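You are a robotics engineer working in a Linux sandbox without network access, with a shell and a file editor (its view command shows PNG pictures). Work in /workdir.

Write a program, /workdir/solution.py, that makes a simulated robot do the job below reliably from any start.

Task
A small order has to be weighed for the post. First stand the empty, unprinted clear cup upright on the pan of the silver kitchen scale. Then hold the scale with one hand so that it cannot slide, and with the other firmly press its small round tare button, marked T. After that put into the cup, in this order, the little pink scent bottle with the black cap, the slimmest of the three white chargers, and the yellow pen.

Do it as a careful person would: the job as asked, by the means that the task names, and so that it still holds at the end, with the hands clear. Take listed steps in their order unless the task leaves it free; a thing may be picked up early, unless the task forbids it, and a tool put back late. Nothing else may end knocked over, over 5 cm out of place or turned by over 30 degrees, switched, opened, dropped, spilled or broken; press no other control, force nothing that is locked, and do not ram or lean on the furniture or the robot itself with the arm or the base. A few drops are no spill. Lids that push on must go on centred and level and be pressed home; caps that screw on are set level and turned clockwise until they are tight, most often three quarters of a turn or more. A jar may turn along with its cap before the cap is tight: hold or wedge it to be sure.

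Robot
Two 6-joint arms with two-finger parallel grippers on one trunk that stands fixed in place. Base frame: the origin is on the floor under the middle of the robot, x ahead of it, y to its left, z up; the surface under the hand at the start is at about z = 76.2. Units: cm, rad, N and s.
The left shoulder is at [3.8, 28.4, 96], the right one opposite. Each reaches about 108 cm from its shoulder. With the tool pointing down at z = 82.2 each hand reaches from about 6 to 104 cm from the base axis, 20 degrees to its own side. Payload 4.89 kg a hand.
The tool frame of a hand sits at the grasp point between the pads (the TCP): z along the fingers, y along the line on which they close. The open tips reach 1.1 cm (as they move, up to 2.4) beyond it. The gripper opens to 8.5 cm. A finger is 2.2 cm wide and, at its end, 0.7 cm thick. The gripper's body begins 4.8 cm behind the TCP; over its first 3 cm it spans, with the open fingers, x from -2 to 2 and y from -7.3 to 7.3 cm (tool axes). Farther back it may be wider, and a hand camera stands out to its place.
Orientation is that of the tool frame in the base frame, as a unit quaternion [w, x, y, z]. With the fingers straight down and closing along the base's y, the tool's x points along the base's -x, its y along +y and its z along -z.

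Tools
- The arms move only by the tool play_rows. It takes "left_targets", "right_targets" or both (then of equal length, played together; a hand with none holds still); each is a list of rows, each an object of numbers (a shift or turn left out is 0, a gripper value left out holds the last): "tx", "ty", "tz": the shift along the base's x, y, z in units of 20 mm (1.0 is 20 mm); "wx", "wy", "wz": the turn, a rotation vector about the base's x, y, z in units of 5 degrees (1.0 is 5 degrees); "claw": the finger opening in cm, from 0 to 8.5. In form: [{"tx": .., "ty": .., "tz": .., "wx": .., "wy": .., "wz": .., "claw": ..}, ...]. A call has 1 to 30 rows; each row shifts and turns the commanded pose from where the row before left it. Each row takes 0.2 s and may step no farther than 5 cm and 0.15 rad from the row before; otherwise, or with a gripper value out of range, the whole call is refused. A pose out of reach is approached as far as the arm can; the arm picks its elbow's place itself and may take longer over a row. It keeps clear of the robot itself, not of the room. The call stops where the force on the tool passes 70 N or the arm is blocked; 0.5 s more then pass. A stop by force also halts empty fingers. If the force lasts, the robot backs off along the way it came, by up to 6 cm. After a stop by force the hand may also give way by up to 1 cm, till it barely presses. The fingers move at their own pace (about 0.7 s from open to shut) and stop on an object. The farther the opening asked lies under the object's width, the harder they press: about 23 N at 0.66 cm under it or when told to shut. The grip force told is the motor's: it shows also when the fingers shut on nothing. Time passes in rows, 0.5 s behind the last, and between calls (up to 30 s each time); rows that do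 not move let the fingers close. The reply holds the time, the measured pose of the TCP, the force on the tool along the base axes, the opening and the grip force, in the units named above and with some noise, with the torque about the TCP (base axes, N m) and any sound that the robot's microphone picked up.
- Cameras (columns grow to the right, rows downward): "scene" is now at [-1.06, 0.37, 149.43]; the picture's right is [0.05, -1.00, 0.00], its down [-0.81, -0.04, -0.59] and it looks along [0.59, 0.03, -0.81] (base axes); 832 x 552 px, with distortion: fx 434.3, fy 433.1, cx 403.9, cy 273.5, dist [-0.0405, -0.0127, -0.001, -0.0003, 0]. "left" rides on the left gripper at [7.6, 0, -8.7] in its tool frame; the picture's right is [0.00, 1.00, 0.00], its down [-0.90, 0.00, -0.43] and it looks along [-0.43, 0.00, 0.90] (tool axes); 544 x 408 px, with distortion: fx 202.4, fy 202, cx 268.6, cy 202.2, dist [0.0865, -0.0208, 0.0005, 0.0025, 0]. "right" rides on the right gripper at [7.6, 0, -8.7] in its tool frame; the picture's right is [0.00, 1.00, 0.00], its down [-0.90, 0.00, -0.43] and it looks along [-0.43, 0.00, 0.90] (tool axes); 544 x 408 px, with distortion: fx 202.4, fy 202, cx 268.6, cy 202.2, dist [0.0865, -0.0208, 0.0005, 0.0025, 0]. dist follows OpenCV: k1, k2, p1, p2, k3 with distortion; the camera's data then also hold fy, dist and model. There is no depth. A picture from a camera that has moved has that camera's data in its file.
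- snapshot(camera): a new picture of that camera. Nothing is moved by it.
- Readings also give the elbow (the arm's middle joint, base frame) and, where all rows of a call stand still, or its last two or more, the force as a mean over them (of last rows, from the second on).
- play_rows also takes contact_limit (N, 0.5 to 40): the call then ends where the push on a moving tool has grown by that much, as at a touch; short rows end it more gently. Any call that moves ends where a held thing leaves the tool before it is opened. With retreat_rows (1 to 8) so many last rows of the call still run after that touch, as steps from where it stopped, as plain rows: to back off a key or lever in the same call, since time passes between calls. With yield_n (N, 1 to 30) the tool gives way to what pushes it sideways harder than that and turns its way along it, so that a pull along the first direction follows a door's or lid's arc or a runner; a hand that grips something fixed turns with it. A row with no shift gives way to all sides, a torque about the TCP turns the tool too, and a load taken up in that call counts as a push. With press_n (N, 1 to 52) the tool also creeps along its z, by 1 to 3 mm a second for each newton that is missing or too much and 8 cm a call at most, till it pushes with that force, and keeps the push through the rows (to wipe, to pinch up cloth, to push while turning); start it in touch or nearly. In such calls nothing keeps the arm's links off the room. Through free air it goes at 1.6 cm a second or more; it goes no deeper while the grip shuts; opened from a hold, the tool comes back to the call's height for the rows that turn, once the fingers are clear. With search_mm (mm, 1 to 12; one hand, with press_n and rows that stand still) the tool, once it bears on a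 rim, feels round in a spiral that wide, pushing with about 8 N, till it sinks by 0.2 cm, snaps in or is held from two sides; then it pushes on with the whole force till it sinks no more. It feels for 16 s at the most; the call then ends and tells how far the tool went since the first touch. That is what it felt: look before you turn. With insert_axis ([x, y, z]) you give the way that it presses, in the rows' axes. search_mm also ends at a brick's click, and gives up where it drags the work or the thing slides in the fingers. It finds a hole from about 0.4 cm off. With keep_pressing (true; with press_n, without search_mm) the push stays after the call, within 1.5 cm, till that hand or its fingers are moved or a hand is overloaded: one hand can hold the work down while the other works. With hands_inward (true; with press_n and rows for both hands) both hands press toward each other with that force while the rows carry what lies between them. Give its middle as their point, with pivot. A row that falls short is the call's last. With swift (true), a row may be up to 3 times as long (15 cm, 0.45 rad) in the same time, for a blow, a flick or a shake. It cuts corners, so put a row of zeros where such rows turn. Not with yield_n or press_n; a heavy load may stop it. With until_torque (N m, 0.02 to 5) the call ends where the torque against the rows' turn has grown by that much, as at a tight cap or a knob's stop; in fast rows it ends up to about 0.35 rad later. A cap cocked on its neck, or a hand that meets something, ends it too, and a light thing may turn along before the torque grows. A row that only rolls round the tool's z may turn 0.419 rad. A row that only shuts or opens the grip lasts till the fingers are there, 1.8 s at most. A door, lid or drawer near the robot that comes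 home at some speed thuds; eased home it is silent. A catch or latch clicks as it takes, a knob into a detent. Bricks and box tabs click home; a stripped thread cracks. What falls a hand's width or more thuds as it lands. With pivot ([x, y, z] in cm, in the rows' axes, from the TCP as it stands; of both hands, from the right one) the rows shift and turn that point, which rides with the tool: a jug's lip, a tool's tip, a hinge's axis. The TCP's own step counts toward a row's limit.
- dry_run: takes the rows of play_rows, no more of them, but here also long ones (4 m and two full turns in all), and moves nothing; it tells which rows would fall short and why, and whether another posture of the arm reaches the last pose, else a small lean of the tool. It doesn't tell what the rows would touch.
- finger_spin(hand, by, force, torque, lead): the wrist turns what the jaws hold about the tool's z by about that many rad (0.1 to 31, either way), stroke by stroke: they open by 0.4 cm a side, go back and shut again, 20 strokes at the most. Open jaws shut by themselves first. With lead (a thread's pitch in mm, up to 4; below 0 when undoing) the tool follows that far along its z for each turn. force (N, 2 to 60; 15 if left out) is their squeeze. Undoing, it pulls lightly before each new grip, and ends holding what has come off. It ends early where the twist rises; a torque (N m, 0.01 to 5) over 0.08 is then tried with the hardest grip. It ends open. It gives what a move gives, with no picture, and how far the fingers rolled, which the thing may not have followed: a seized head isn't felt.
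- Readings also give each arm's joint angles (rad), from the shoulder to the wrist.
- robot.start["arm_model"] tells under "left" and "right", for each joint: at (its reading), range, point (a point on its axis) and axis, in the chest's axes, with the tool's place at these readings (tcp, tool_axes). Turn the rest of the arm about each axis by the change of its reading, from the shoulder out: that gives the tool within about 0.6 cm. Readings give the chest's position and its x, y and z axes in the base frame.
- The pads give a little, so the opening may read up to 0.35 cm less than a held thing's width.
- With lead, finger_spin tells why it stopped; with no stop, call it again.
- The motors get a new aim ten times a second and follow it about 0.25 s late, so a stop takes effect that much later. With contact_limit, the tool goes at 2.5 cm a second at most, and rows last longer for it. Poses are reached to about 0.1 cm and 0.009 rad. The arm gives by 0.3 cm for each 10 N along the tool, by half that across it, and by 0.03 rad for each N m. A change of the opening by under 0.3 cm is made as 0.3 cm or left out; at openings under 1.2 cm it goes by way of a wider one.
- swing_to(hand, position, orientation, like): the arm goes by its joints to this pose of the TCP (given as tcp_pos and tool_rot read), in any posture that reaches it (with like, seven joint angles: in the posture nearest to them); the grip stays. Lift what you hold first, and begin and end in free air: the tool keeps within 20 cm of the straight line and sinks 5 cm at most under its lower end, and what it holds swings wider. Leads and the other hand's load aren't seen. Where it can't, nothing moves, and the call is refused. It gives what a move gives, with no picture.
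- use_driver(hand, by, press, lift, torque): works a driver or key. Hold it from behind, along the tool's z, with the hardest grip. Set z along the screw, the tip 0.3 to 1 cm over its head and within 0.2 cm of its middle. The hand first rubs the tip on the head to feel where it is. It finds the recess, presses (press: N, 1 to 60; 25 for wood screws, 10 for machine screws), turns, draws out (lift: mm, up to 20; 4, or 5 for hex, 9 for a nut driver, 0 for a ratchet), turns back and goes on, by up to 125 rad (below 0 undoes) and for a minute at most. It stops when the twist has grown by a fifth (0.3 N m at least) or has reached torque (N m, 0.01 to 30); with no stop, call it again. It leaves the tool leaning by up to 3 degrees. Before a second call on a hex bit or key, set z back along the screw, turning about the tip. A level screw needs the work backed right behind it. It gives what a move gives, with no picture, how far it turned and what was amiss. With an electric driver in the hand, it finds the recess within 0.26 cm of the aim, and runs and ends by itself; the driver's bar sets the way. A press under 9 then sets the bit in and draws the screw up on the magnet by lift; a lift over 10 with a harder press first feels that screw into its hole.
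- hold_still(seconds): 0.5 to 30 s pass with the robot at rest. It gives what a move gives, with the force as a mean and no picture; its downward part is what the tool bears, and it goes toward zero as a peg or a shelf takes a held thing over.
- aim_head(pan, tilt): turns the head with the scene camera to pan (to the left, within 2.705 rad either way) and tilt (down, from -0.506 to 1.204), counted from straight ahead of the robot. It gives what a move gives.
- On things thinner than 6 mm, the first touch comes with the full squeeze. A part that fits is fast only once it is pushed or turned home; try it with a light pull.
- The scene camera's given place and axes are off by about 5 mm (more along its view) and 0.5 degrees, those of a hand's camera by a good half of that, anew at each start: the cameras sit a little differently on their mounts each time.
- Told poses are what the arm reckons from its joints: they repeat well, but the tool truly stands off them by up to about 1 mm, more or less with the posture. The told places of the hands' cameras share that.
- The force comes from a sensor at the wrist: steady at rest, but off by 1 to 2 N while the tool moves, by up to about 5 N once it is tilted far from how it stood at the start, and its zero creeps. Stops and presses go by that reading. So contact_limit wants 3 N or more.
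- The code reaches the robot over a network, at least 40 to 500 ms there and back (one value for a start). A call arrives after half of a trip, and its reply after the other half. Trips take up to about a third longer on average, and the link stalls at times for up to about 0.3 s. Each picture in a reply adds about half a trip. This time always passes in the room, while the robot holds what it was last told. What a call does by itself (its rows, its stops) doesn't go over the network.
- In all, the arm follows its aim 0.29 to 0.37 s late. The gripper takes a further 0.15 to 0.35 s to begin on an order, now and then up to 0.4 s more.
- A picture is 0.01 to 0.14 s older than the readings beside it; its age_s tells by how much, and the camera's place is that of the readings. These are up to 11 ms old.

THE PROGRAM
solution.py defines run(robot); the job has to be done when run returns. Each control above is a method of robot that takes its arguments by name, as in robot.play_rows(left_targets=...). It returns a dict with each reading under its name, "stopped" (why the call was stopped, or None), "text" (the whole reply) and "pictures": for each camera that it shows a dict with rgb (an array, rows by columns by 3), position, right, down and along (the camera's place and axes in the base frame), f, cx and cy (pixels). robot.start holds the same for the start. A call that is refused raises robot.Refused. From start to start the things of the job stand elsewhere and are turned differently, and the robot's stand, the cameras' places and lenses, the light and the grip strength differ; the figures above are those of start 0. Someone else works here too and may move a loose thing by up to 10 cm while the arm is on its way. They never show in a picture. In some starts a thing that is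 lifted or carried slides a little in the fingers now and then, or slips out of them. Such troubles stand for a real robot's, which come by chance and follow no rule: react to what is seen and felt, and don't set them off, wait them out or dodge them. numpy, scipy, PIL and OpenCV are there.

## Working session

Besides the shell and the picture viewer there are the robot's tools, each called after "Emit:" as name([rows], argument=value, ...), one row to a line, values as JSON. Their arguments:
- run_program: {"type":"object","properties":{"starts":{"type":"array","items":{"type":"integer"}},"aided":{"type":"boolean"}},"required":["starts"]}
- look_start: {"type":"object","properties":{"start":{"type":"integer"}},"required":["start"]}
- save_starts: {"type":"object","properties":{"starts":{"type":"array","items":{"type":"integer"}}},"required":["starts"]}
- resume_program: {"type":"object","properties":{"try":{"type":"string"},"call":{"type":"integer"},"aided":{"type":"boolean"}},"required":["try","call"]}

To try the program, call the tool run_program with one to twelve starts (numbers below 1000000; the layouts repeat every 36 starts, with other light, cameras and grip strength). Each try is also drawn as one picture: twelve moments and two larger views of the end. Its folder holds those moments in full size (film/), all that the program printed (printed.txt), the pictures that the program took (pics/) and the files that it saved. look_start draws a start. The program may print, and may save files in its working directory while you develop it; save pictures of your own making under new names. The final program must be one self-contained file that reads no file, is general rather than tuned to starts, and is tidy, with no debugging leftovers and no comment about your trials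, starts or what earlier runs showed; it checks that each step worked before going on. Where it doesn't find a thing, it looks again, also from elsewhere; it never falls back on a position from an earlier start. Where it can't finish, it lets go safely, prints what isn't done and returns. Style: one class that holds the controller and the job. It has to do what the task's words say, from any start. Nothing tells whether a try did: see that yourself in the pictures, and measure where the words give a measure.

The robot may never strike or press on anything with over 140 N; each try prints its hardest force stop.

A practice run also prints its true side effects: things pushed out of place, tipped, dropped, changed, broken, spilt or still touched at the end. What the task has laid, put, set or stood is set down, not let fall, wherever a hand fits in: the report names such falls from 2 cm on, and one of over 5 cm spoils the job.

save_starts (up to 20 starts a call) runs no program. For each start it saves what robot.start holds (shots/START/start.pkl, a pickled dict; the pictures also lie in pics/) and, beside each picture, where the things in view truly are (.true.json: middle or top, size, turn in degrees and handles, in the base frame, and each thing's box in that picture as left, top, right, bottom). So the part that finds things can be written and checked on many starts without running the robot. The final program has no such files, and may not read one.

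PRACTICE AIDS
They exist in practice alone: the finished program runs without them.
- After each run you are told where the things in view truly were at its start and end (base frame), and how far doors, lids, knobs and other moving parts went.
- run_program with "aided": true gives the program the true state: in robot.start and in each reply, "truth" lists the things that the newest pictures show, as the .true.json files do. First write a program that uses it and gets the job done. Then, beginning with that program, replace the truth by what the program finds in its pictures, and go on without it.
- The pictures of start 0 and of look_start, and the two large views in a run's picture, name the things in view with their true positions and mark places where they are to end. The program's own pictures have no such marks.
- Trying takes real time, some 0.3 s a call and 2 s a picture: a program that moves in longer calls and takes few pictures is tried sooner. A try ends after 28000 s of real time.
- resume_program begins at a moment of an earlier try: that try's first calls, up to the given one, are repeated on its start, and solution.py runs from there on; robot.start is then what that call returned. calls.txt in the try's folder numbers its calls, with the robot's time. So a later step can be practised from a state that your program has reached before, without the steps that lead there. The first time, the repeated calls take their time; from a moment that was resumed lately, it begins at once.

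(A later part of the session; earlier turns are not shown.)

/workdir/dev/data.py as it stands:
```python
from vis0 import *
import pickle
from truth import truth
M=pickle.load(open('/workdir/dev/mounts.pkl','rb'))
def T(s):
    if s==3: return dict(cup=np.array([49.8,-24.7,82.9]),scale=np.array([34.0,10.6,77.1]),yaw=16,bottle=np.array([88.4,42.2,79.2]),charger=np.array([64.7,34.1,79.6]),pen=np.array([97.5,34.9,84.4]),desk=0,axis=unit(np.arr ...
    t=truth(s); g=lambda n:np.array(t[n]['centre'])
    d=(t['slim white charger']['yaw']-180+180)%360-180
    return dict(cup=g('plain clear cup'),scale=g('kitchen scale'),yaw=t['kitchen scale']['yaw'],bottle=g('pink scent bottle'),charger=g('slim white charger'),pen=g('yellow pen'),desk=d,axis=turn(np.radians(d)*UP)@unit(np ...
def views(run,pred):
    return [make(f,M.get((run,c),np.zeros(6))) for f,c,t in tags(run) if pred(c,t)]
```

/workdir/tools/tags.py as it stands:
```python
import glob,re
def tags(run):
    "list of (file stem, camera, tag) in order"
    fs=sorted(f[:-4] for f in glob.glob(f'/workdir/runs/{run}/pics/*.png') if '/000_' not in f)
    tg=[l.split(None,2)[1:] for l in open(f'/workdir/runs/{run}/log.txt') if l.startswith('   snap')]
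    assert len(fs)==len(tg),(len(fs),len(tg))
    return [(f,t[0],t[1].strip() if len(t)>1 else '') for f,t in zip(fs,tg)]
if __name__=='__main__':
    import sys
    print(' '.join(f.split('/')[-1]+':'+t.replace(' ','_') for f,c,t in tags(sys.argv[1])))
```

```bash
cd /workdir; sed -n 820,1200p job.py
```

```text
            index = np.clip(swept[:, :2] - WORK_AREA[0], 0, np.array(heights.shape) - 1).round().astype(int)
            return start[2] + max(0, (heights[tuple(index.T)] + swept[:, 3] - swept[:, 2]).max())

        first = height_for((start, start_axes), (via, start_axes))
        last = max(position[2], height_for((via, start_axes), (position, axes)))
        if not self.arm(hand, np.r_[via[:2], max(first, last)], start_axes).fits:
            via, last = start, max(position[2], height_for((start, start_axes), (position, axes)))
            first = last
        self.rise(hand, first)
        self.move(hand, np.r_[via[:2], max(first, last)], step=3.0)
        self.move(hand, np.r_[position[:2], last], axes, step=3.0)

    def take_up(self, name, hand, width, balls):
        position, axes = self.pose(hand)
        balls = np.c_[(balls[:, :3] - position) @ axes, balls[:, 3]]
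        self.load = Record(name=name, hand=hand, width=width, balls=balls, origin=(position, axes),
                           heights=self.height_map(name, 1.0))
        self.trail[name] = [self.known[name].centre]
        if name in ITEMS:
            del self.known[name]

    def let_go(self, extra, lift):
        hand, width, self.load = self.load.hand, self.load.width, None
        self.grip(hand, width + extra)
        self.move(hand, self.pose(hand)[0] + lift * UP, step=1.5)

    # ---------------------------------------------------------------- the cup

    def plan_cup_grasp(self, hand):
        """Where to pinch the cup's wall, counted from the middle of its rim, and the tool's axes."""
        rim, goal = self.known[CUP].centre, self.on_scale(PAN) + CUP_HEIGHT * UP
        options = []
        for bearing, side, tilt in itertools.product(range(0, 360, 15), (90, -90), (0, 15, 30)):
            axes = self.turn(self.level(bearing + 90), 6.5) @ self.facing(bearing + side, tilt)
            offset = (CUP_MOUTH - 0.1) * self.level(bearing) - UP
            arms = [self.arm(hand, place + offset + lift * UP, axes) for place in (rim, goal) for lift in (0, 15)]
            if all(arm.fits for arm in arms):
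                cramped = sum(max(0, 30 - np.hypot(*(place + offset)[:2])) for place in (rim, goal))
                options.append((sum(abs(arm.twist) for arm in arms) / 2 + tilt / 5 + cramped / 4, offset, axes))
        if not options:
            raise RuntimeError("the cup is out of reach")
        return min(options, key=lambda option: option[0])[1:]

    def stand_cup(self):
        self.seek(SCALE)
        self.seek(CUP)
        if self.cup_is_on_pan(2.5):
            return
        hand = self.hand_for(self.known[CUP].centre, self.on_scale(PAN))
        offset, axes = self.plan_cup_grasp(hand)
        self.park(OTHER[hand])
        self.travel(hand, self.known[CUP].centre + offset + 6 * UP, axes, 4.0)
        if self.track(CUP, self.look(hand)) > 1.5:
            raise RuntimeError("the cup has moved")
        rim = self.known[CUP].centre
        self.move(hand, rim + offset + 4.5 * UP)
        if self.feel(hand, rim + offset) > 0.6 or self.track(CUP, self.look(hand)) > 0.7:
            raise RuntimeError("the cup's wall is not between the fingers")
        width = self.grip(hand, 0)
        if not 0.1 < width < 1.1:
            self.grip(hand, 4.0)
            raise RuntimeError("the fingers did not shut on the cup's wall")
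        self.take_up(CUP, hand, width, np.array([[*(rim - (CUP_HEIGHT - 3.4) * UP), 3.4], [*rim, CUP_RIM]]))

        lift = SCALE_TOP + CUP_HEIGHT + 2.5
        self.carry(np.r_[self.on_scale(PAN)[:2], lift] + offset, axes, TABLE + 4)
        for _ in range(4):
            view = self.look(hand)
            if self.track(SCALE, view) == np.inf and self.track(SCALE, self.look("scene")) == np.inf:
                raise RuntimeError("the scale is not where it was")
            above = np.r_[self.on_scale(PAN)[:2], lift] + offset
            near = self.apart(above, self.pose(hand)[0]) < 0.8
            self.move(hand, above, step=2.0)
            if near:
                break
        self.feel(hand, above - 3.2 * UP, step=0.5, force=3)
        self.let_go(2.6, 7)
        self.known[CUP].centre = self.on_scale(PAN) + CUP_HEIGHT * UP
        self.clouds = []
        self.inspect()
        if not self.cup_is_on_pan(2.5):
            raise RuntimeError("the cup does not stand in the middle of the pan")

    # ---------------------------------------------------------------- taring

    def touch_position(self, place, axes):
        """Where the TCP is when the lowest edge of the shut fingers touches a place on the scale."""
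        return self.on_scale(place) - axes @ [-np.sign(axes[2, 0]), 0, self.tip(0)]

    def touch_options(self, hand, place):
        rim = self.known[CUP].centre
        for heading, tilt in itertools.product(range(0, 360, 20), (15, 25, 35, -15, -25)):
            axes = self.facing(heading, tilt)
            position = self.touch_position(place, axes)
            above = np.r_[position[:2], rim[2] + 6.5]
            arms = [self.arm(hand, station, axes) for station in (position, above)]
            if all(arm.fits for arm in arms):
                balls = self.limb_balls(hand, position, axes)
                to_cup = np.hypot(np.maximum(self.apart(balls, rim) - CUP_RIM, 0), np.maximum(balls[:, 2] - rim[2], 0))
                room = (np.minimum(to_cup, np.hypot(*balls.T[:2]) - 10) - balls[:, 3]).min()
                if room > 1.8:
                    ease = min(room, 5) - 0.4 * abs(arms[0].twist) - 0.5 * (tilt < 0) - 0.05 * abs(tilt)
                    yield Record(hand=hand, place=place, above=above, axes=axes, balls=balls, ease=ease)

    def plan_tare(self):
        """How one hand holds the scale by its corner while the other presses, clear of the cup and each other."""
        def merit(holder, presser, balls):
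            gaps = cdist(holder.balls[:, :3], balls[:, :3]) - holder.balls[:, 3:] - balls[:, 3]
            return np.interp(gaps.min(), (-10, 4, 8), (-40, 4, 8)) + holder.ease + presser.ease

        def way_in(touch):
            poses = self.path(touch.hand, self.parking(touch.hand), (touch.above, touch.axes), 6.0)[-8:]
            lowered = [touch.balls + [0, 0, lift, 0] for lift in (0, 4, 8, 12)]
            return np.vstack(lowered + [self.limb_balls(touch.hand, *pose) for pose in poses])

        pairs = [pair for hand in SIDE for pair in itertools.product(self.touch_options(hand, CORNER),
                                                                     self.touch_options(OTHER[hand], BUTTON))]
        if not pairs:
            raise RuntimeError("the hands cannot reach the scale together")
        pairs.sort(key=lambda pair: -merit(*pair, pair[1].balls))
        return max(pairs[:200], key=lambda pair: merit(*pair, way_in(pair[1])))

    def press(self, touch, force, **options):
        """Come down on a place on the scale, and press on it."""
        self.move(touch.hand, touch.above, touch.axes, 0)
        self.move(touch.hand, self.touch_position(touch.place, touch.axes) + 8 * UP, step=2.0)
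        if self.track(SCALE, self.look(touch.hand)) > 1.5:
            raise RuntimeError("the scale has moved")
        position = self.touch_position(touch.place, touch.axes)
        self.move(touch.hand, position + 1.5 * UP, step=2.0)
        if not 0.3 < self.feel(touch.hand, position - UP, step=0.4) < 1.8:
            raise RuntimeError("the scale was not felt where it was seen")
        self.play(touch.hand, [{}] * 8, press_n=force, insert_axis=[0, 0, -1], **options)

    def tare(self):
        views = self.inspect()
        if not self.cup_is_on_pan(3.5):
            self.stand_cup()
            views = self.inspect()
        if self.untared is None:
            self.untared = self.read_display(views)
        holder, presser = self.plan_tare()
        self.park(*SIDE)
        try:
            self.press(holder, 14, keep_pressing=True)
            if self.state[holder.hand + "_wrist_force"][2] < 8:
                raise RuntimeError("the scale is not held down")
            self.press(presser, 22)
        finally:
            for touch in (presser, holder):
                self.rise(touch.hand, touch.above[2])
                self.move(touch.hand, *self.parking(touch.hand))
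        self.reading = self.read_display(self.inspect())
        if not self.shows_zero(self.reading):
            raise RuntimeError("the display does not show zero")

    # ---------------------------------------------------------------- the items

    def rod_grasps(self, name):
        """Grasps near an end of a round thing, slanted so that it can be let down into the cup endwise."""
        item, found = ITEMS[name], self.known[name]
        for sign, end in zip((-1, 1), item.ends):
            along = sign * found.axes[:, 2]
            spot = found.centre + end * found.axes[:, 2] - item.inset * along
            level = self.unit(np.cross(UP, along) + [0, 1e-6, 0])
            for roll, slant in itertools.product(range(0, 360, 12), (0, 20, 35, 50, 62, -20, -35, -50, -62)):
                across = self.turn(along, roll) @ level
                yield Record(spot=spot, axes=self.frame(self.turn(across, slant) @ -along, across), depth=0.7,
                             width=2 * item.radius, play=1.9, exit=along if along[2] > 0.7 else UP,
                             cost=(abs(slant) / 60)**2 + 0.5 * (sign < 0))

    def block_grasps(self, name):
        """Grasps on any two opposite faces of the charger, or from its back to its prongs."""
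        item, found = ITEMS[name], self.known[name]
        middle = found.centre + np.mean(item.ends) * found.axes[:, 2]
        sizes = [2 * half for half in PARTS[name][0][:2]] + [np.ptp(item.ends)]
        for side, sign, tilt in itertools.product(range(3), (-1, 1), (0, 15, -15, 30, -30)):
            across = sign * found.axes[:, side]
            if abs(across[2]) < 0.2:
                across = self.unit(across * [1, 1, 0])
            down = self.turn(across, tilt) @ self.unit(across[2] * across - UP)
            yield Record(spot=middle if side == 2 else found.centre, axes=self.frame(down, across), depth=0.6,
                         width=sizes[side], play=1.1, exit=UP, cost=abs(tilt) / 15 + (side == 2))

    def plan_grasp(self, name, hand):
        """The grasp with the most room round the hand, among those from which the cup can be filled."""
        found, room, options = self.known[name], self.clearance(name), []
        for grasp in self.block_grasps(name) if name == CHARGER else self.rod_grasps(name):
            axes = grasp.axes
            if axes[2, 2] > -0.62 or abs(axes[2, 1]) > 0.6:
                continue
            grasp.position = grasp.spot + (grasp.depth - self.tip(grasp.width)) * axes[:, 2]
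            shut = self.placed(self.hand_balls(grasp.width), grasp.position, axes)
            too_low = max(0, TABLE + 0.25 - (shut[:, 2] - shut[:, 3]).min())
            grasp.position = grasp.position + too_low * UP
            clear = np.r_[(grasp.position + 13 * grasp.exit)[:2], CRUISE + 3.5]
            arms = [self.arm(hand, position, axes) for position in (grasp.position, clear)]
            if too_low > 1.0 or not all(arm.fits for arm in arms):
                continue
            balls = self.hand_balls(grasp.width + grasp.play)
            margin = np.interp(balls[:, 2], (-6, -1, 1.5), (2.5, 0.7, 0.25))
            gaps = np.min([room(self.placed(balls, grasp.position + lift * grasp.exit, axes)) for lift in (0, 3, 7, 12)], 0)
            shortfall = np.maximum(margin - gaps, 0) / np.sqrt(margin + 0.5)
            grasp.cost += 3 * shortfall.max()**2 + 0.3 * (shortfall**2).sum() + too_low + 0.1 * abs(arms[0].twist)
            grasp.cost += sum(4 for other in self.failed_grasps if np.linalg.norm(other.spot - grasp.spot) < 1
                              and abs(other.axes[:, 1] @ axes[:, 1]) > 0.9)
            options.append(grasp)
        own = self.placed(self.item_balls(name), found.centre, found.axes)
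        for grasp in sorted(options, key=lambda option: option.cost)[:12]:
            held = np.c_[(own[:, :3] - grasp.position) @ grasp.axes, own[:, 3]]
            if self.plan_release(name, hand, held, grasp.width):
                return grasp
        raise RuntimeError(f"the {name} cannot be grasped where it is")

    def plan_release(self, name, hand, held, width):
        """The pose that takes a held item deepest into a free part of the cup, counted from the rim's middle."""
        balls = np.vstack([self.hand_balls(width + 0.8) + [0, 0, 0, 0.45], held + [0, 0, 0, 0.25]])
        spots = np.vstack([np.zeros(3), *(r * self.level(np.arange(0, 360, 30)) for r in (0.8, 1.5, 2.1))])
        taken = np.array(self.spots_in_cup or [np.zeros(3)])
        crowding = -np.minimum(self.apart(spots[:, None], taken).min(1), 3 if self.spots_in_cup else 1.5)
        floor, options = CUP_FLOOR - CUP_HEIGHT, []
        for heading, tilt in itertools.product(range(0, 360, 15), range(-40, 41, 5)):
            axes = self.facing(heading, tilt)
            turned, item = self.placed(balls, 0, axes), self.placed(held, 0, axes)
            steepness = abs(self.unit(item[-1, :3] - item[0, :3])[2])
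            if name != CHARGER and steepness < 0.85:
                continue
            lowest = item[item[:, 2].argmin()]
            shifts = spots - (item[:, :3].mean(0) if name == CHARGER else lowest[:3]) * [1, 1, 0]
            out, radius = np.hypot(*np.moveaxis(turned[:, :2] + shifts[:, None, :2], -1, 0)), turned[:, 3]
            in_cone = floor * np.minimum((CUP_MOUTH - out - radius) / (CUP_MOUTH - CUP_FOOT), 1)
            on_rim = np.sqrt(np.maximum(radius**2 - np.maximum(abs(out - CUP_MOUTH - 0.15) - 0.15, 0)**2, 0))
            bounds = np.where(out + radius < CUP_MOUTH, in_cone, np.where(out - radius < CUP_RIM, on_rim, floor))
            shifts[:, 2] = (np.maximum(bounds, floor + radius - 0.25) - turned[:, 2]).max(1)
            falls = shifts[:, 2] + lowest[2] - lowest[3] - floor
            costs = falls + 1.2 * crowding + 30 * (1 - steepness) * (name != CHARGER) + 0.03 * abs(tilt)
            costs[(out[:, -len(held):] + radius[-len(held):] > CUP_MOUTH)[:, item[:, 2] < lowest[2] + 3].any(1)] = np.inf
            best = costs.argmin()
            arms = [self.arm(hand, self.known[CUP].centre + shifts[best] + lift * UP, axes) for lift in (0, 18)]
            if costs[best] < np.inf and all(arm.fits for arm in arms):
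                options.append(Record(cost=costs[best] + 0.5 * abs(arms[0].twist), offset=shifts[best], axes=axes,
                                      spot=spots[best], fall=falls[best], entry=-floor - falls[best]))
        return min(options, key=lambda option: option.cost, default=None)

    def pick(self, name):
        self.scene = self.overview()
        found = self.seek(name)
        hand = found.views[0].camera
        tall = self.height_map(name, 1.0)[self.apart(self.grid(*WORK_AREA, 1.0, [0])[:, :, 0], found.centre) < 17].max()
        if tall < CRUISE - 15:
            views = self.look_round(hand, found.centre, found.aside, max(tall + 9, TABLE + 20))
            closer = self.fit(name, views, found.centre, found.axes, (0.3, 0)) if views else found
            if closer.score < 0.85 * FAIR[name]:
                raise RuntimeError(f"the {name} has moved")
            closer.views = views or found.views
            found = self.known[name] = closer
        grasp = self.plan_grasp(name, hand)
        opening = grasp.width + grasp.play
        self.travel(hand, grasp.position + 12 * grasp.exit, grasp.axes, opening)
        try:
            self.move(hand, grasp.position + 4.5 * grasp.exit, step=1.5)
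            view = self.look(hand)
            closer = self.fit(name, [view, *found.views], found.centre, found.axes, (0.1, 0))
            if self.match([view], self.shape(name), closer.centre, closer.axes, 0.15) < 0.35:
                raise RuntimeError(f"the {name} has moved")
            self.known[name] = closer
            shift = closer.centre - found.centre
            shift[2] = max(shift[2], 0)
            self.move(hand, grasp.position + shift + 3.5 * grasp.exit)
            if self.feel(hand, grasp.position + shift) > 0.5:
                self.failed_grasps.append(grasp)
                raise RuntimeError(f"something is in the way at the {name}")
            width = self.grip(hand, 0)
            if abs(width - grasp.width) > 0.55:
                self.failed_grasps.append(grasp)
                self.grip(hand, opening)
                raise RuntimeError(f"the fingers did not shut on the {name}")
        except RuntimeError:
            self.move(hand, grasp.position + 12 * grasp.exit, step=1.5)
            raise
        self.take_up(name, hand, width, self.placed(self.item_balls(name), closer.centre, closer.axes))
        self.move(hand, self.pose(hand)[0] + (13 if name == PEN and grasp.exit[2] < 1 else 4) * grasp.exit, step=1.5)

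    def put_in_cup(self):
        load, hand = self.load, self.load.hand
        for attempt in range(5):
            plan = self.plan_release(load.name, hand, load.balls, load.width)
            if not plan:
                raise RuntimeError("the cup is out of reach")
            above = plan.offset + (plan.entry + 3) * UP
            for _ in range(4):
                if self.apart(self.pose(hand)[0], self.known[CUP].centre) > 16:
                    self.carry(self.known[CUP].centre + above, plan.axes, TABLE + 10)
                self.move(hand, self.known[CUP].centre + above, plan.axes, step=2.0)
                moved = self.track(CUP, self.look(hand))
                if moved < 1.5:
                    break
                if moved == np.inf and self.track(CUP, self.look("scene")) == np.inf:
                    raise RuntimeError("the cup is not where it was")
            self.move(hand, self.known[CUP].centre + above)
            short = self.feel(hand, self.known[CUP].centre + plan.offset - 0.2 * UP * (plan.fall < 0.1), force=3)
            self.spots_in_cup.append(plan.spot)
            if short < 0.6 or plan.fall + short < 4.5 or (attempt >= 3 and short < plan.entry - 1):
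                self.let_go(0.8, max(6, plan.entry - 4))
                return
            self.move(hand, self.known[CUP].centre + above, step=1.5)
        raise RuntimeError(f"the {load.name} does not go into the cup")

    def has_arrived(self, name):
        """Whether the scale has taken on weight, and the item does not lie beside the cup."""
        views = self.inspect()
        reading = self.read_display(views)
        if self.difference(reading, self.reading) < 0.07:
            return False
        for found in self.detect(name, views, self.known[SCALE].centre):
            if found.score >= SURE[name] and self.apart(found.centre, self.known[CUP].centre) > CUP_RIM + 1.5:
                self.known[name] = found
                return False
        self.reading = reading
        return True

    def add(self, name):
        if self.trail[name] and self.has_arrived(name):
            return
        self.pick(name)
        self.put_in_cup()
        if not self.has_arrived(name):
            raise RuntimeError(f"the {name} is not in the cup")
        if not self.cup_is_on_pan(4.0):
            self.stand_cup()

    # ---------------------------------------------------------------- the whole job

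    def stand_down(self):
        """Set a load down where it came from, and lift both hands clear."""
        try:
            if self.load:
                hand, (position, axes) = self.load.hand, self.load.origin
                self.carry(position + 3 * UP, axes, TABLE + 4)
                self.feel(hand, position, force=3)
                self.let_go(1.0, 6)
        except (RuntimeError, self.robot.Refused) as trouble:
            print(f"While setting the load down, {trouble}.")
        for hand in sorted(SIDE, key=lambda name: -self.pose(name)[0][2]):
            position = self.pose(hand)[0]
            if position[2] < CRUISE - 1:
                self.drive(hand, np.r_[position[:2], CRUISE], step=2.0)

    def accomplish(self, title, step):
        for _ in range(TRIES):
            try:
                step()
                return True
            except (RuntimeError, LookupError, self.robot.Refused) as trouble:
                print(f"Could not yet {title}: {trouble}.")
                self.stand_down()
                if isinstance(trouble, LookupError):
                    break
        return False

    def work(self):
        steps = [("look the table over", self.survey), ("stand the cup on the scale", self.stand_cup),
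                 ("tare the scale", self.tare), *((f"put the {name} into the cup", partial(self.add, name))
                                                  for name in ORDER)]
        while steps and self.accomplish(*steps[0]):
            del steps[0]
        self.accomplish("draw the hands back", partial(self.park, *SIDE))
        print("Not done: " + "; ".join(title for title, _ in steps) + "." if steps else "The order is weighed.")


def run(robot):
    Weighing(robot).work()
```

```bash
cd /workdir; cat dev/logged.py; echo; cut -c1-220 runs/015_start1049/log.txt | sed -n 1,400p | grep -v '^snap' | sed -n 40,140p
```

```text
# ======== practice only ========
import pickle, sys, traceback, time
LOG = open('log.txt', 'w')
def fmt(x):
    if isinstance(x, (np.ndarray, np.floating, float)): return str(np.round(np.asarray(x, float), 2).tolist()).replace(', ', ' ')
    return str(x)
def log(*a):
    LOG.write(' '.join(map(fmt, a)) + '\n'); LOG.flush()
TRUE = {'plain clear cup': CUP, 'kitchen scale': SCALE, BOTTLE: BOTTLE, CHARGER: CHARGER, PEN: PEN}
class Logged(Weighing):
    def __init__(s, robot):
        super().__init__(robot); s.T = {}; s.dup = set(); s.snaps = []; s.note(robot.start); s.inks = []
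    def note(s, o):
        L = o.get('truth') or []
        for t in L:
            n = t['name']; c = np.array(t.get('centre', t.get('top')), float)
            if n in ('gum packet', 'brown crisp bag', 'new flat bag') or sum(u['name'] == n for u in L) > 1: s.dup.add(n)
            if n in s.dup: continue
            if n in s.T and np.linalg.norm(c - s.T[n]['c']) > 0.3 and n != 'black scent cap':
                log('      TRUTH', n, s.T[n]['c'], '->', c, t.get('yaw'), t.get('tilt'))
            s.T[n] = dict(t, c=c)
    def stack(s):
        f = sys._getframe(2); out = []
        while f and f.f_code.co_name != 'accomplish':
            if f.f_code.co_name not in out: out.append(f.f_code.co_name)
            f = f.f_back
        return '/'.join(out[::-1])
    def look(s, camera):
        o = s.robot.snapshot(camera=camera); tag = s.stack(); log('   snap', camera, tag, len(s.snaps)); s.note(o)
        s.snaps.append(dict(camera=camera, tag=tag, w=s.state.get(camera + '_opening'), truth=dict(s.T), known={k: (v.centre, v.axes) for k, v in s.known.items()}))
        v = s.develop(camera, o['pictures'][camera]); v.n = len(s.snaps) - 1
        return v
    def calibrate(s, camera, views):
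        super().calibrate(camera, views); log('mount', camera, s.mount[camera] * [1, 1, 1, 57, 57, 57])
    def drive(s, hand, position, *a, **k):
        try: return super().drive(hand, position, *a, **k)
        finally:
            e = np.linalg.norm(s.pose(hand)[0] - position); st = s.state['stopped']
            log('go', hand[0], np.asarray(position, float), s.pose(hand)[1][:, 2], 'e%.2f' % e, 'F', np.array(s.state[hand + '_wrist_force']), 'w', s.state[hand + '_opening'], 't', s.state['time_s'], 'touch' if st and 'as much as' in st else st or '')
    def grip(s, hand, opening):
        w = super().grip(hand, opening); log('grip', hand, opening, w, s.state[hand + '_grip_force'], s.state[hand + '_wrist_force']); return w
    def detect(s, name, views, *a, **k):
        F = super().detect(name, views, *a, **k)
        log('DETECT', name, len(views), ' | '.join('%.2f %s %s' % (f.score, fmt(f.centre), fmt(f.axes[:, 0 if name == SCALE else 2]) if name != CUP else '') for f in F)); return F
    def track(s, name, view):
        m = super().track(name, view); log('TRACK', name, float(m), s.known[name].score, s.known[name].centre); return m
    def plan_grasp(s, name, hand):
        g = super().plan_grasp(name, hand); f = s.known[name]
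        log('GRASP', name, f.score, f.centre, f.axes[:, 2], '->', g.position, 'z', g.axes[:, 2], 'y', g.axes[:, 1], 'w', g.width, 'cost', g.cost); return g
    def plan_release(s, name, *a):
        r = super().plan_release(name, *a)
        if r: log('RELEASE', name, r.offset, 'z', r.axes[:, 2], 'spot', r.spot[:2], 'fall', r.fall)
        return r
    def match(s, views, shape, centre, axes, slack=0.0):
        m = super().match(views, shape, centre, axes, slack)
        if sys._getframe(1).f_code.co_name in ('pick', 'close_in'): log('HOVER', m, centre)
        return m
    def read_display(s, views):
        ink = super().read_display(views); cols = np.nonzero(ink.max(1) > 0.5 * ink.max())[0]; s.inks.append(ink)
        log('DISPLAY max', ink.max(), 'width', np.ptp(cols) / 20, 'diff', s.difference(ink, s.reading) if s.reading is not None and s.reading.ndim == 2 else ''); return ink
    def accomplish(s, title, step):
        def logged():
            log('STEP', title)
            try: step()
            except Exception as e:
                log('TROUBLE', repr(e)); raise
        return super().accomplish(title, logged)
    def work(s):
        try: super().work()
        except Exception: log(traceback.format_exc()); print(traceback.format_exc()[-500:])
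        finally:
            log('END t', s.state['time_s'], 'cpu', time.process_time())
            pickle.dump(dict(snaps=s.snaps, mount=s.mount, gain=s.gain, inks=s.inks), open('snaps.pkl', 'wb'))

def run(robot):
    Logged(robot).work()

   snap left logged/stand_cup/seek/sight/look_round 16
DETECT scale 3 0.92 [31.77 8.92 78.0] [-0.99 -0.13 -0.0] | 0.47 [31.16 13.78 78.0] [-0.99 -0.12 -0.0]
go l [48.0 52.0 112.0] [0.0 0.0 -1.0] e0.02 F [-0.3 0.3 -0.5] w 8.51 t 56.5 
   snap scene logged/stand_cup/seek/places/overview 17
DETECT clear cup 1 0.75 [29.08 -28.94 91.35]  | 0.31 [69.74 16.35 89.55]  | 0.30 [61.28 14.8 91.35] 
go r [29.34 -23.04 105.0] [-0.0 -0.0 -1.0] e0.10 F [0.1 -0.5 -0.3] w 8.51 t 61.8 
   snap right logged/stand_cup/seek/sight/look_round 18
go r [32.3 -28.26 105.0] [0.0 0.0 -1.0] e0.10 F [-0.2 0.7 -0.4] w 8.51 t 63.2 
   snap right logged/stand_cup/seek/sight/look_round 19
go r [26.47 -28.12 105.0] [0.0 -0.0 -1.0] e0.01 F [0.2 0.1 0.4] w 8.51 t 64.6 
   snap right logged/stand_cup/seek/sight/look_round 20
DETECT clear cup 3 0.85 [29.54 -29.69 89.83]  | 0.13 [42.52 -18.14 91.95]  | 0.12 [22.62 -37.6 89.58] 
go r [28.28 -24.96 105.0] [0.03 -0.11 -0.99] e0.05 F [0.8 -0.6 -0.5] w 3.99 t 70.9 
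go r [28.28 -24.96 94.83] [0.02 -0.11 -0.99] e0.02 F [0.6 0.0 0.2] w 3.99 t 72.5 
   snap right logged/stand_cup 21
TRACK clear cup 0.13 0.84 [29.66 -29.75 89.83]
go r [28.39 -25.01 93.33] [0.02 -0.11 -0.99] e0.01 F [0.2 -0.2 -0.2] w 3.99 t 73.9 
go r [28.39 -25.01 88.83] [0.02 -0.11 -0.99] e0.05 F [0.7 -0.2 -0.1] w 3.99 t 76.5 
   snap right logged/stand_cup 22
TRACK clear cup 0.13 0.83 [29.54 -29.71 89.83]
grip right 0 0.56 25.1 [0.5, -0.4, 0.4]
go r [28.38 -25.0 92.63] [0.02 -0.11 -0.99] e0.06 F [0.4 -0.1 -0.8] w 0.56 t 80.3 
go r [29.55 -6.56 92.85] [0.02 -0.11 -0.99] e0.04 F [0.2 0.0 -0.1] w 0.56 t 82.5 
go r [30.73 11.87 92.85] [0.03 -0.11 -0.99] e0.05 F [0.5 0.0 -0.6] w 0.56 t 84.7 
   snap right logged/stand_cup 23
DETECT scale 1 0.78 [31.92 8.85 78.0] [-0.99 -0.13 -0.0] | 0.50 [32.37 5.44 78.0] [-0.99 -0.13 -0.0] | 0.35 [25.36 7.9 78.0] [-0.98 -0.19 -0.0]
TRACK scale 0.21 0.78 [31.92 8.85 78.0]
go r [30.89 11.8 92.85] [0.03 -0.11 -0.99] e0.07 F [0.2 -0.1 -0.5] w 0.56 t 86.2 
go r [30.89 11.8 89.65] [0.03 -0.11 -0.99] e1.03 F [0.5 0.3 0.0] w 0.56 t 88.3 touch
grip right 3.16 3.2 0.0 [0.5, 0.1, 0.1]
go r [30.93 11.8 97.69] [0.03 -0.1 -0.99] e0.04 F [0.5 0.3 -0.3] w 3.2 t 91.8 
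go r [30.91 11.83 105.0] [0.03 -0.1 -0.99] e0.05 F [0.1 0.1 -0.6] w 3.2 t 93.2 
go r [48.0 -52.0 112.0] [0.0 -0.0 -1.0] e0.16 F [0.3 0.5 -0.3] w 8.51 t 97.4 
go l [27.6 13.6 105.0] [0.0 0.0 -1.0] e0.13 F [0.2 0.3 -0.2] w 8.51 t 100.8 
   snap left logged/stand_cup/inspect/look_round 24
go l [31.82 17.86 105.0] [-0.0 -0.0 -1.0] e0.07 F [-0.3 -0.6 -0.2] w 8.51 t 102.2 
   snap left logged/stand_cup/inspect/look_round 25
      TRUTH plain clear cup [29.4 -29.8 82.9] -> [32.2 7.1 84.7] -169.0 0
go l [26.15 19.24 105.0] [0.0 -0.0 -1.0] e0.02 F [-0.1 -0.3 -0.5] w 8.51 t 103.6 
   snap left logged/stand_cup/inspect/look_round 26
DETECT scale 3 0.92 [31.8 8.91 78.0] [-0.99 -0.13 -0.0] | 0.46 [33.69 34.57 78.0] [-1.0 0.01 -0.0] | 0.35 [29.75 35.39 78.0] [-0.7 0.71 0.0]
DETECT clear cup 3 0.77 [32.25 7.17 91.46]  | 0.15 [38.31 -0.58 91.49]  | 0.11 [28.19 14.75 89.81] 
STEP tare the scale
go l [27.46 13.66 105.0] [0.0 0.01 -1.0] e0.04 F [0.2 -0.3 -0.3] w 8.51 t 108.8 
   snap left logged/tare/inspect/look_round 27
go l [31.68 17.92 105.0] [-0.0 -0.0 -1.0] e0.08 F [-0.4 0.0 -0.3] w 8.51 t 110.3 
   snap left logged/tare/inspect/look_round 28
go l [26.02 19.31 105.0] [0.0 -0.0 -1.0] e0.08 F [-0.2 -0.5 -0.2] w 8.51 t 111.8 
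   snap left logged/tare/inspect/look_round 29
DETECT scale 3 0.92 [31.79 8.9 78.0] [-0.99 -0.13 -0.0] | 0.47 [33.67 34.6 78.0] [-1.0 0.01 -0.0] | 0.34 [30.51 35.72 78.0] [-0.54 0.84 0.0]
DETECT clear cup 3 0.76 [32.19 7.2 91.54]  | 0.15 [39.76 -0.02 91.51]  | 0.11 [28.16 14.6 89.76] 
DISPLAY max 0.39 width 3.85 diff 
go l [48.0 52.0 112.0] [-0.0 0.0 -1.0] e0.09 F [-0.3 -0.2 -0.2] w 8.51 t 119.3 
go l [37.42 18.55 98.04] [-0.54 -0.19 -0.82] e0.12 F [-0.3 -0.4 0.4] w 0.0 t 124.9 
go l [37.42 18.55 88.54] [-0.54 -0.19 -0.82] e0.03 F [0.3 -0.6 0.4] w 0.0 t 126.7 
   snap left logged/tare/press 30
DETECT scale 1 0.88 [31.73 8.82 78.0] [-0.99 -0.14 -0.0] | 0.68 [29.59 6.0 78.0] [0.13 -0.99 -0.0] | 0.49 [27.32 8.25 78.0] [-0.99 -0.14 -0.0]
TRACK scale 0.15 0.88 [31.73 8.82 78.0]
go l [37.31 18.49 82.04] [-0.54 -0.19 -0.82] e0.05 F [-0.2 -0.6 0.7] w 0.0 t 128.8 
go l [37.31 18.49 79.54] [-0.54 -0.19 -0.82] e1.79 F [-0.6 -0.5 1.1] w 0.0 t 130.3 touch
go r [25.21 16.88 98.04] [0.29 -0.25 -0.92] e7.23 F [0.7 -0.3 -0.8] w 0.0 t 137.1 
go r [48.0 -52.0 112.0] [0.0 0.0 -1.0] e0.10 F [0.3 0.4 -0.4] w 0.0 t 141.3 
go l [37.46 18.52 98.04] [-0.53 -0.2 -0.82] e0.46 F [-0.2 -0.6 0.3] w 0.0 t 143.2 
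go l [48.0 52.0 112.0] [0.01 -0.01 -1.0] e0.13 F [0.1 -0.1 0.0] w 0.0 t 148.8 
TROUBLE RuntimeError('the right hand did not get where it was sent')
STEP tare the scale
go l [27.33 13.58 105.0] [0.0 0.0 -1.0] e0.06 F [-0.1 -0.3 0.1] w 8.51 t 152.0 
   snap left logged/tare/inspect/look_round 31
go l [31.57 17.82 105.0] [-0.01 0.0 -1.0] e0.12 F [-0.1 0.2 0.1] w 8.51 t 153.4 
   snap left logged/tare/inspect/look_round 32
go l [25.92 19.23 105.0] [0.01 -0.0 -1.0] e0.04 F [0.2 -0.2 -0.1] w 8.51 t 154.8 
   snap left logged/tare/inspect/look_round 33
DETECT scale 3 0.92 [31.79 8.9 78.0] [-0.99 -0.13 -0.0] | 0.46 [33.75 34.6 78.0] [-1.0 -0.01 -0.0] | 0.34 [30.06 36.02 78.0] [-0.65 0.76 0.0]
DETECT clear cup 3 0.76 [32.21 7.14 91.48]  | 0.15 [39.8 -0.16 91.42]  | 0.11 [27.66 15.0 91.24] 
go l [48.0 52.0 112.0] [-0.0 -0.0 -1.0] e0.14 F [-0.1 -0.3 0.0] w 8.51 t 161.8 
go l [37.41 18.55 97.98] [-0.53 -0.2 -0.82] e0.17 F [-0.1 -0.4 0.6] w 0.0 t 167.4 
go l [37.41 18.55 88.54] [-0.53 -0.2 -0.82] e0.07 F [0.3 -0.8 0.5] w 0.0 t 169.2 
   snap left logged/tare/press 34
DETECT scale 1 0.88 [31.7 8.81 78.0] [-0.99 -0.13 -0.0] | 0.47 [27.29 8.24 78.0] [-0.99 -0.14 -0.0] | 0.44 [30.31 6.16 78.0] [0.13 -0.99 -0.0]
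TRACK scale 0.15 0.88 [31.7 8.81 78.0]
go l [37.3 18.47 82.04] [-0.53 -0.2 -0.82] e0.09 F [-0.1 -0.6 0.2] w 0.0 t 171.2 
go l [37.3 18.47 79.54] [-0.53 -0.2 -0.82] e1.68 F [0.1 -0.5 0.5] w 0.0 t 172.8 touch
go r [25.2 16.88 97.98] [0.29 -0.25 -0.92] e7.11 F [1.1 -0.2 0.0] w 0.0 t 179.6 
go r [48.0 -52.0 112.0] [0.0 0.0 -1.0] e0.15 F [-0.1 0.0 -0.7] w 0.0 t 183.8 
go l [37.37 18.48 97.98] [-0.53 -0.2 -0.82] e0.38 F [-0.2 -0.4 0.2] w 0.0 t 185.8 
go l [48.0 52.0 112.0] [0.0 -0.01 -1.0] e0.17 F [-0.2 -0.3 -0.2] w 0.0 t 191.4 
TROUBLE RuntimeError('the right hand did not get where it was sent')
STEP tare the scale
go l [27.32 13.57 105.0] [0.0 0.01 -1.0] e0.14 F [0.0 0.1 0.0] w 8.51 t 194.6 
   snap left logged/tare/inspect/look_round 35
go l [31.57 17.81 105.0] [-0.0 -0.01 -1.0] e0.09 F [0.0 -0.5 -0.4] w 8.51 t 196.0 
   snap left logged/tare/inspect/look_round 36
go l [25.91 19.23 105.0] [0.0 0.0 -1.0] e0.05 F [0.5 0.0 -0.2] w 8.51 t 197.4 
   snap left logged/tare/inspect/look_round 37
DETECT scale 3 0.92 [31.75 8.89 78.0] [-0.99 -0.13 -0.0] | 0.47 [33.64 34.6 78.0] [-1.0 -0.0 -0.0] | 0.35 [30.06 35.98 78.0] [-0.65 0.76 0.0]
DETECT clear cup 3 0.77 [32.15 7.21 91.59]  | 0.15 [39.83 -0.11 91.4]  | 0.12 [28.09 14.67 89.73] 
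go l [48.0 52.0 112.0] [-0.0 -0.01 -1.0] e0.09 F [0.0 -0.3 -0.6] w 8.51 t 206.1 
go l [37.41 18.52 98.09] [-0.54 -0.2 -0.82] e0.09 F [0.2 -0.4 0.0] w 0.0 t 211.7 
go l [37.41 18.52 88.54] [-0.54 -0.21 -0.82] e0.09 F [-0.1 -0.5 0.5] w 0.0 t 213.5 
   snap left logged/tare/press 38
DETECT scale 1 0.88 [31.75 8.82 78.0] [-0.99 -0.14 -0.0] | 0.69 [29.62 6.0 78.0] [0.14 -0.99 -0.0]
```

```bash
cd /workdir; cut -c1-220 runs/015_start1056/log.txt | grep -v '^snap' | sed -n 40,140p; cat dev/off.py
```

```text
   snap right logged/stand_cup/seek/sight/look_round 16
DETECT scale 3 0.73 [30.74 -4.5 78.0] [-0.24 -0.97 -0.0] | 0.51 [28.23 -3.9 78.0] [-0.24 -0.97 -0.0]
go r [48.0 -52.0 112.0] [-0.01 0.01 -1.0] e0.12 F [0.2 0.7 0.4] w 8.53 t 51.2 
   snap scene logged/stand_cup/seek/places/overview 17
DETECT clear cup 1 0.60 [38.1 -45.06 89.55]  | 0.32 [69.13 15.44 89.55]  | 0.28 [57.57 13.62 91.35] 
go r [41.33 -40.34 105.0] [-0.0 -0.0 -1.0] e0.11 F [0.0 -0.2 0.4] w 8.53 t 55.3 
   snap right logged/stand_cup/seek/sight/look_round 18
go r [40.76 -46.32 105.0] [-0.0 0.0 -1.0] e0.09 F [0.3 0.9 0.1] w 8.53 t 56.5 
   snap right logged/stand_cup/seek/sight/look_round 19
go r [36.07 -42.86 105.0] [0.01 -0.0 -1.0] e0.02 F [0.2 -0.5 0.4] w 8.53 t 57.8 
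   snap right logged/stand_cup/seek/sight/look_round 20
DETECT clear cup 3 0.74 [38.39 -45.26 90.05]  | 0.13 [28.06 -47.1 89.81]  | 0.12 [47.84 -49.15 89.47] 
go r [39.66 -40.53 105.0] [-0.03 -0.11 -0.99] e0.05 F [-0.1 0.0 0.1] w 4.0 t 62.7 
go r [39.66 -40.53 95.05] [-0.03 -0.11 -0.99] e0.05 F [0.0 0.1 -0.1] w 4.0 t 64.4 
   snap right logged/stand_cup 21
TRACK clear cup 0.09 0.7 [38.36 -45.18 90.05]
go r [39.63 -40.45 93.55] [-0.03 -0.11 -0.99] e0.05 F [0.5 -0.2 0.4] w 4.0 t 65.6 
go r [39.63 -40.45 89.05] [-0.03 -0.11 -0.99] e0.13 F [0.2 -0.1 0.4] w 4.0 t 68.1 
   snap right logged/stand_cup 22
TRACK clear cup 0.09 0.69 [38.28 -45.13 90.05]
grip right 0 0.52 17.1 [-0.3, -0.6, 1.2]
go r [39.65 -40.5 93.19] [-0.03 -0.11 -0.99] e0.08 F [0.6 0.0 -0.3] w 0.52 t 72.0 
go r [45.7 -2.35 93.2] [-0.02 -0.11 -0.99] e0.04 F [0.0 -0.7 -0.5] w 0.52 t 75.5 
go r [33.76 -0.2 93.2] [-0.03 -0.11 -0.99] e0.10 F [0.8 -0.8 0.3] w 0.44 t 77.2 
   snap right logged/stand_cup 23
DETECT scale 1 0.64 [30.48 -4.6 78.0] [-0.25 -0.97 -0.0] | 0.52 [34.83 -5.7 78.0] [-0.25 -0.97 -0.0] | 0.42 [23.8 -5.38 78.0] [0.97 -0.22 -0.0]
TRACK scale 0.36 0.65 [30.49 -4.62 78.0]
go r [33.5 -0.33 92.85] [-0.03 -0.11 -0.99] e0.05 F [-0.1 0.0 0.3] w 0.44 t 78.6 
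go r [33.5 -0.33 89.65] [-0.03 -0.11 -0.99] e1.24 F [0.2 0.4 1.1] w 0.44 t 80.5 touch
grip right 3.12 3.07 0.1 [0.3, 0.2, 0.5]
go r [33.49 -0.37 97.9] [-0.03 -0.11 -0.99] e0.04 F [0.1 -0.4 0.2] w 3.07 t 84.1 
go r [33.49 -0.38 105.0] [-0.03 -0.11 -0.99] e0.02 F [0.4 -0.5 -0.2] w 3.07 t 85.4 
go r [8.19 -23.31 105.0] [0.19 0.45 -0.87] e7.93 F [0.5 1.1 0.4] w 8.53 t 88.5 
TROUBLE RuntimeError('the right hand did not get where it was sent')
STEP stand the cup on the scale
go r [26.56 -1.49 105.0] [0.0 -0.0 -1.0] e0.07 F [0.2 0.4 0.3] w 8.53 t 90.5 
   snap right logged/stand_cup/seek/sight/look_round 24
go r [31.58 -4.78 105.0] [-0.0 0.0 -1.0] e0.07 F [0.1 0.4 0.3] w 8.53 t 91.8 
   snap right logged/stand_cup/seek/sight/look_round 25
go r [26.33 -7.32 105.0] [0.0 0.0 -1.0] e0.07 F [0.0 -0.2 0.0] w 8.53 t 93.1 
   snap right logged/stand_cup/seek/sight/look_round 26
DETECT scale 3 0.64 [30.8 -4.55 78.0] [-0.24 -0.97 -0.0] | 0.46 [35.48 -5.69 78.0] [-0.23 -0.97 -0.0]
go r [29.94 0.35 105.0] [0.0 -0.0 -1.0] e0.08 F [0.3 0.1 0.4] w 8.53 t 97.9 
   snap right logged/stand_cup/seek/sight/look_round 27
go r [34.83 -3.12 105.0] [-0.0 0.01 -1.0] e0.11 F [-0.3 0.3 0.6] w 8.53 t 99.1 
   snap right logged/stand_cup/seek/sight/look_round 28
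go r [29.49 -5.46 105.0] [0.0 0.0 -1.0] e0.11 F [0.2 0.3 0.3] w 8.53 t 100.3 
   snap right logged/stand_cup/seek/sight/look_round 29
DETECT clear cup 3 0.50 [32.24 -4.91 91.78]  | 0.13 [45.3 -9.81 91.18]  | 0.12 [41.21 -9.45 91.63] 
STEP tare the scale
go r [8.35 -23.25 105.0] [0.19 0.45 -0.88] e7.68 F [0.3 1.3 0.1] w 8.53 t 106.4 
TROUBLE RuntimeError('the right hand did not get where it was sent')
STEP tare the scale
go r [8.35 -23.25 105.0] [0.19 0.45 -0.88] e7.66 F [0.4 1.3 0.3] w 8.53 t 107.3 
TROUBLE RuntimeError('the right hand did not get where it was sent')
STEP tare the scale
go r [8.35 -23.25 105.0] [0.19 0.45 -0.88] e7.66 F [0.5 1.6 0.4] w 8.53 t 108.2 
TROUBLE RuntimeError('the right hand did not get where it was sent')
STEP tare the scale
go r [8.35 -23.25 105.0] [0.19 0.45 -0.88] e7.66 F [0.3 1.6 0.1] w 8.53 t 109.1 
TROUBLE RuntimeError('the right hand did not get where it was sent')
STEP tare the scale
go r [8.35 -23.25 105.0] [0.19 0.45 -0.88] e7.66 F [0.2 1.4 0.4] w 8.53 t 110.0 
TROUBLE RuntimeError('the right hand did not get where it was sent')
STEP tare the scale
go r [8.35 -23.25 105.0] [0.19 0.45 -0.88] e7.66 F [0.1 1.3 0.2] w 8.53 t 111.0 
TROUBLE RuntimeError('the right hand did not get where it was sent')
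STEP draw the hands back
go r [48.0 -52.0 112.0] [0.18 0.45 -0.88] e47.90 F [0.5 1.6 0.4] w 8.53 t 111.9 
TROUBLE RuntimeError('the right hand did not get where it was sent')
STEP draw the hands back
go r [48.0 -52.0 112.0] [0.18 0.44 -0.88] e47.46 F [0.2 1.9 0.7] w 8.53 t 112.8 
TROUBLE RuntimeError('the right hand did not get where it was sent')
STEP draw the hands back
go r [48.0 -52.0 112.0] [0.18 0.44 -0.88] e46.94 F [0.4 1.4 0.9] w 8.53 t 113.7 
TROUBLE RuntimeError('the right hand did not get where it was sent')
STEP draw the hands back
go r [48.0 -52.0 112.0] [0.18 0.43 -0.89] e46.05 F [0.3 1.1 0.7] w 8.53 t 114.6 
TROUBLE RuntimeError('the right hand did not get where it was sent')
STEP draw the hands back
go r [48.0 -52.0 112.0] [0.0 0.01 -1.0] e0.07 F [0.2 0.4 0.6] w 8.53 t 117.8 
END t 117.8 cpu 20.91
import sys; sys.path[:0]=['/workdir','/workdir/tools','/workdir/dev']
import pickle, time, json, glob, re
import numpy as np, cv2
import job
from job import *
import cam
from tags import tags
from data import T, RUNS
np.set_printoptions(precision=2, suppress=True, linewidth=200)
class Fake:
    class Refused(Exception): pass
    def __init__(s, start): s.start=pickle.load(open(f'/workdir/shots/{start%36}/start.pkl','rb'))
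def view(J,f,w=8.5):
    c=f.split('_')[-1]
    J.state=dict(J.state,left_opening=w,right_opening=w); v=J.develop(c,cam.load(f)); v.file=f
    if c=='scene': J.balance('scene',[v])
    return v
def old(run):
    s=int(run.split('start')[1]); J=Weighing(Fake(s)); M=pickle.load(open('/workdir/dev/mounts.pkl','rb'))
    J.tags=tags(run)
    for h in SIDE:
        J.mount[h]=M[run,h]; V=[view(J,f) for f,c,t in J.tags if c==h and t=='survey']; J.balance(h,V); J.album+=V
    J.scene=[view(J,f) for f,c,t in J.tags if c=='scene' and t=='survey'][0]
    J.get=lambda tag,w=8.5:[view(J,f,w) for f,c,t in J.tags if t.startswith(tag)]
    t=J.t=T(s)
    J.known[SCALE]=Record(centre=np.r_[t['scale'][:2],78],axes=J.turn(UP,t['yaw']))
    J.known[CUP]=Record(centre=J.on_scale(PAN)+CUP_HEIGHT*UP,axes=np.eye(3))
    return J
def want(t,name):
    lv=Weighing.level
    return {BOTTLE:(t['bottle'],UP),PEN:(t['pen']+5.4*t['axis'],t['axis']),CHARGER:(t['charger']+.8*lv(t['desk']),-lv(t['desk']))}[name]
def describe(J,g):
    z=g.axes[:,2]; y=g.axes[:,1]
    return 'pos %s z %s y %s w %.1f+%.1f cost %.2f'%(g.position,z,y,g.width,g.play,g.cost)
def drawmap(J,name,g=None,h=12,k=7):
    cell=.35; H=J.height_map(name,cell); c=J.known[name].centre
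    i,j=((c[:2]-h-WORK_AREA[0])/cell).astype(int); n=int(2*h/cell); o=WORK_AREA[0]+np.array([i,j])*cell
    M=np.full((n,n),TABLE); B=H[i:i+n,j:j+n]; M[:B.shape[0],:B.shape[1]]=B
    im=cv2.applyColorMap(np.clip((M-c[2]+8)/20*255,0,255).astype(np.uint8),cv2.COLORMAP_TURBO); im[M<=TABLE+.01]=0
    im=cv2.resize(im[::-1,::-1],None,fx=k,fy=k,interpolation=cv2.INTER_NEAREST)
    px=lambda p:(int((n-.5-(p[1]-o[1])/cell)*k),int((n-.5-(p[0]-o[0])/cell)*k))
    for b in J.placed(J.item_balls(name),c,J.known[name].axes): cv2.circle(im,px(b),int(b[3]/cell*k),(160,160,160),1)
    if g:
        room=J.clearance(name); B=J.placed(J.hand_balls(g.width+g.play),g.position,g.axes)
        for b,r in zip(B,room(B)):
            if b[3]<3: cv2.circle(im,px(b),int(b[3]/cell*k),(255,255,255) if r>.3 else (255,0,255),1)
        cv2.putText(im,'%.2f'%g.cost,(5,20),0,.6,(255,255,255),2)
    return im
def new(run):
    "job with the calibration of a logged run; J.v(n) gives snapshot n"
    s=int(run.split('start')[1]); J=Weighing(Fake(s)); D=pickle.load(open(f'/workdir/runs/{run}/snaps.pkl','rb'))
    J.mount.update(D['mount']); J.gain.update(D['gain']); J.snaps=D['snaps']; J.inks=D['inks']
    fs=sorted(f[:-4] for f in glob.glob(f'/workdir/runs/{run}/pics/*.png') if '/000_' not in f); assert len(fs)==len(J.snaps)
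    J.files=fs; J.v=lambda n:view(J,fs[n],J.snaps[n]['w'] or 0)
    J.idx=lambda *words:[n for n,p in enumerate(J.snaps) if all(w in p['tag']+' '+p['camera'] for w in words)]
    def at(n): J.known={k:Record(centre=c,axes=a,score=1) for k,(c,a) in J.snaps[n]['known'].items()}
    J.at=at
    try: J.t=T(s%36)
    except Exception: J.t=None
    return J
def overlay(J,name,v,f,h=40,k=4):
    u=J.project(v,f.centre[None])[0]; x0,y0=int(u[0])-h,int(u[1])-h
    im=np.clip((v.rgb*J.gain[v.camera]/5.5),0,1)**.7*255
    im=cv2.copyMakeBorder(im.astype(np.uint8)[...,::-1],400,400,400,400,0)[y0+400:y0+400+2*h,x0+400:x0+400+2*h]
    if im.shape[:2]!=(2*h,2*h): return np.zeros((2*h*k,2*h*k,3),np.uint8)
    im=cv2.resize(im,None,fx=k,fy=k,interpolation=cv2.INTER_CUBIC)
    for pts,*_ in J.shape(name):
        p=(J.project(v,pts@f.axes.T+f.centre)-[x0,y0]+.5)*k
        cv2.polylines(im,[cv2.convexHull(p.astype(np.int32))],True,(0,255,0))
    cv2.putText(im,'%.2f'%f.score,(4,16),0,.55,(0,255,255),2); return im
```

```bash
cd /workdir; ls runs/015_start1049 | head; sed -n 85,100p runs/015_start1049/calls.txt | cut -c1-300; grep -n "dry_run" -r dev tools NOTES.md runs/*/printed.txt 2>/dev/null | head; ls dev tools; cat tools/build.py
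```

```text
calls.txt
film
film.png
log.txt
pics
printed.txt
snaps.pkl
solution.py
85 152.2 s snapshot
86 153.4 s play_rows
87 153.6 s snapshot
88 154.8 s play_rows
89 155.0 s snapshot
90 161.8 s play_rows
91 167.4 s play_rows
92 169.2 s play_rows
93 169.3 s snapshot
94 171.2 s play_rows
95 172.8 s play_rows
96 175.2 s play_rows
97 179.6 s play_rows
98 183.8 s play_rows
99 185.8 s play_rows
100 191.4 s play_rows
dev:
aided1.py
collect.py
data.py
logged.py
mounts.pkl
off.py
set1.out
set1.pkl
set1.py
t1.py
t2.py
t3.py
t4.py
t5.py
t6.py
t7.py
t8.py
t9.py
vis0.py
vis1.py
vis2.py
vis3.py
vis4.py

tools:
base.py
build.py
cam.py
ed.py
mont.py
tags.py
truth.py
import sys
s=open('/workdir/job.py').read()
if sys.argv[1]!='clean':
    s=s[:s.index('\n\ndef run(robot):')]+open('/workdir/dev/logged.py').read()
    if sys.argv[1]!='dev': s+=open('/workdir/dev/%s.py'%sys.argv[1]).read()
open('/workdir/solution.py','w').write(s)
```

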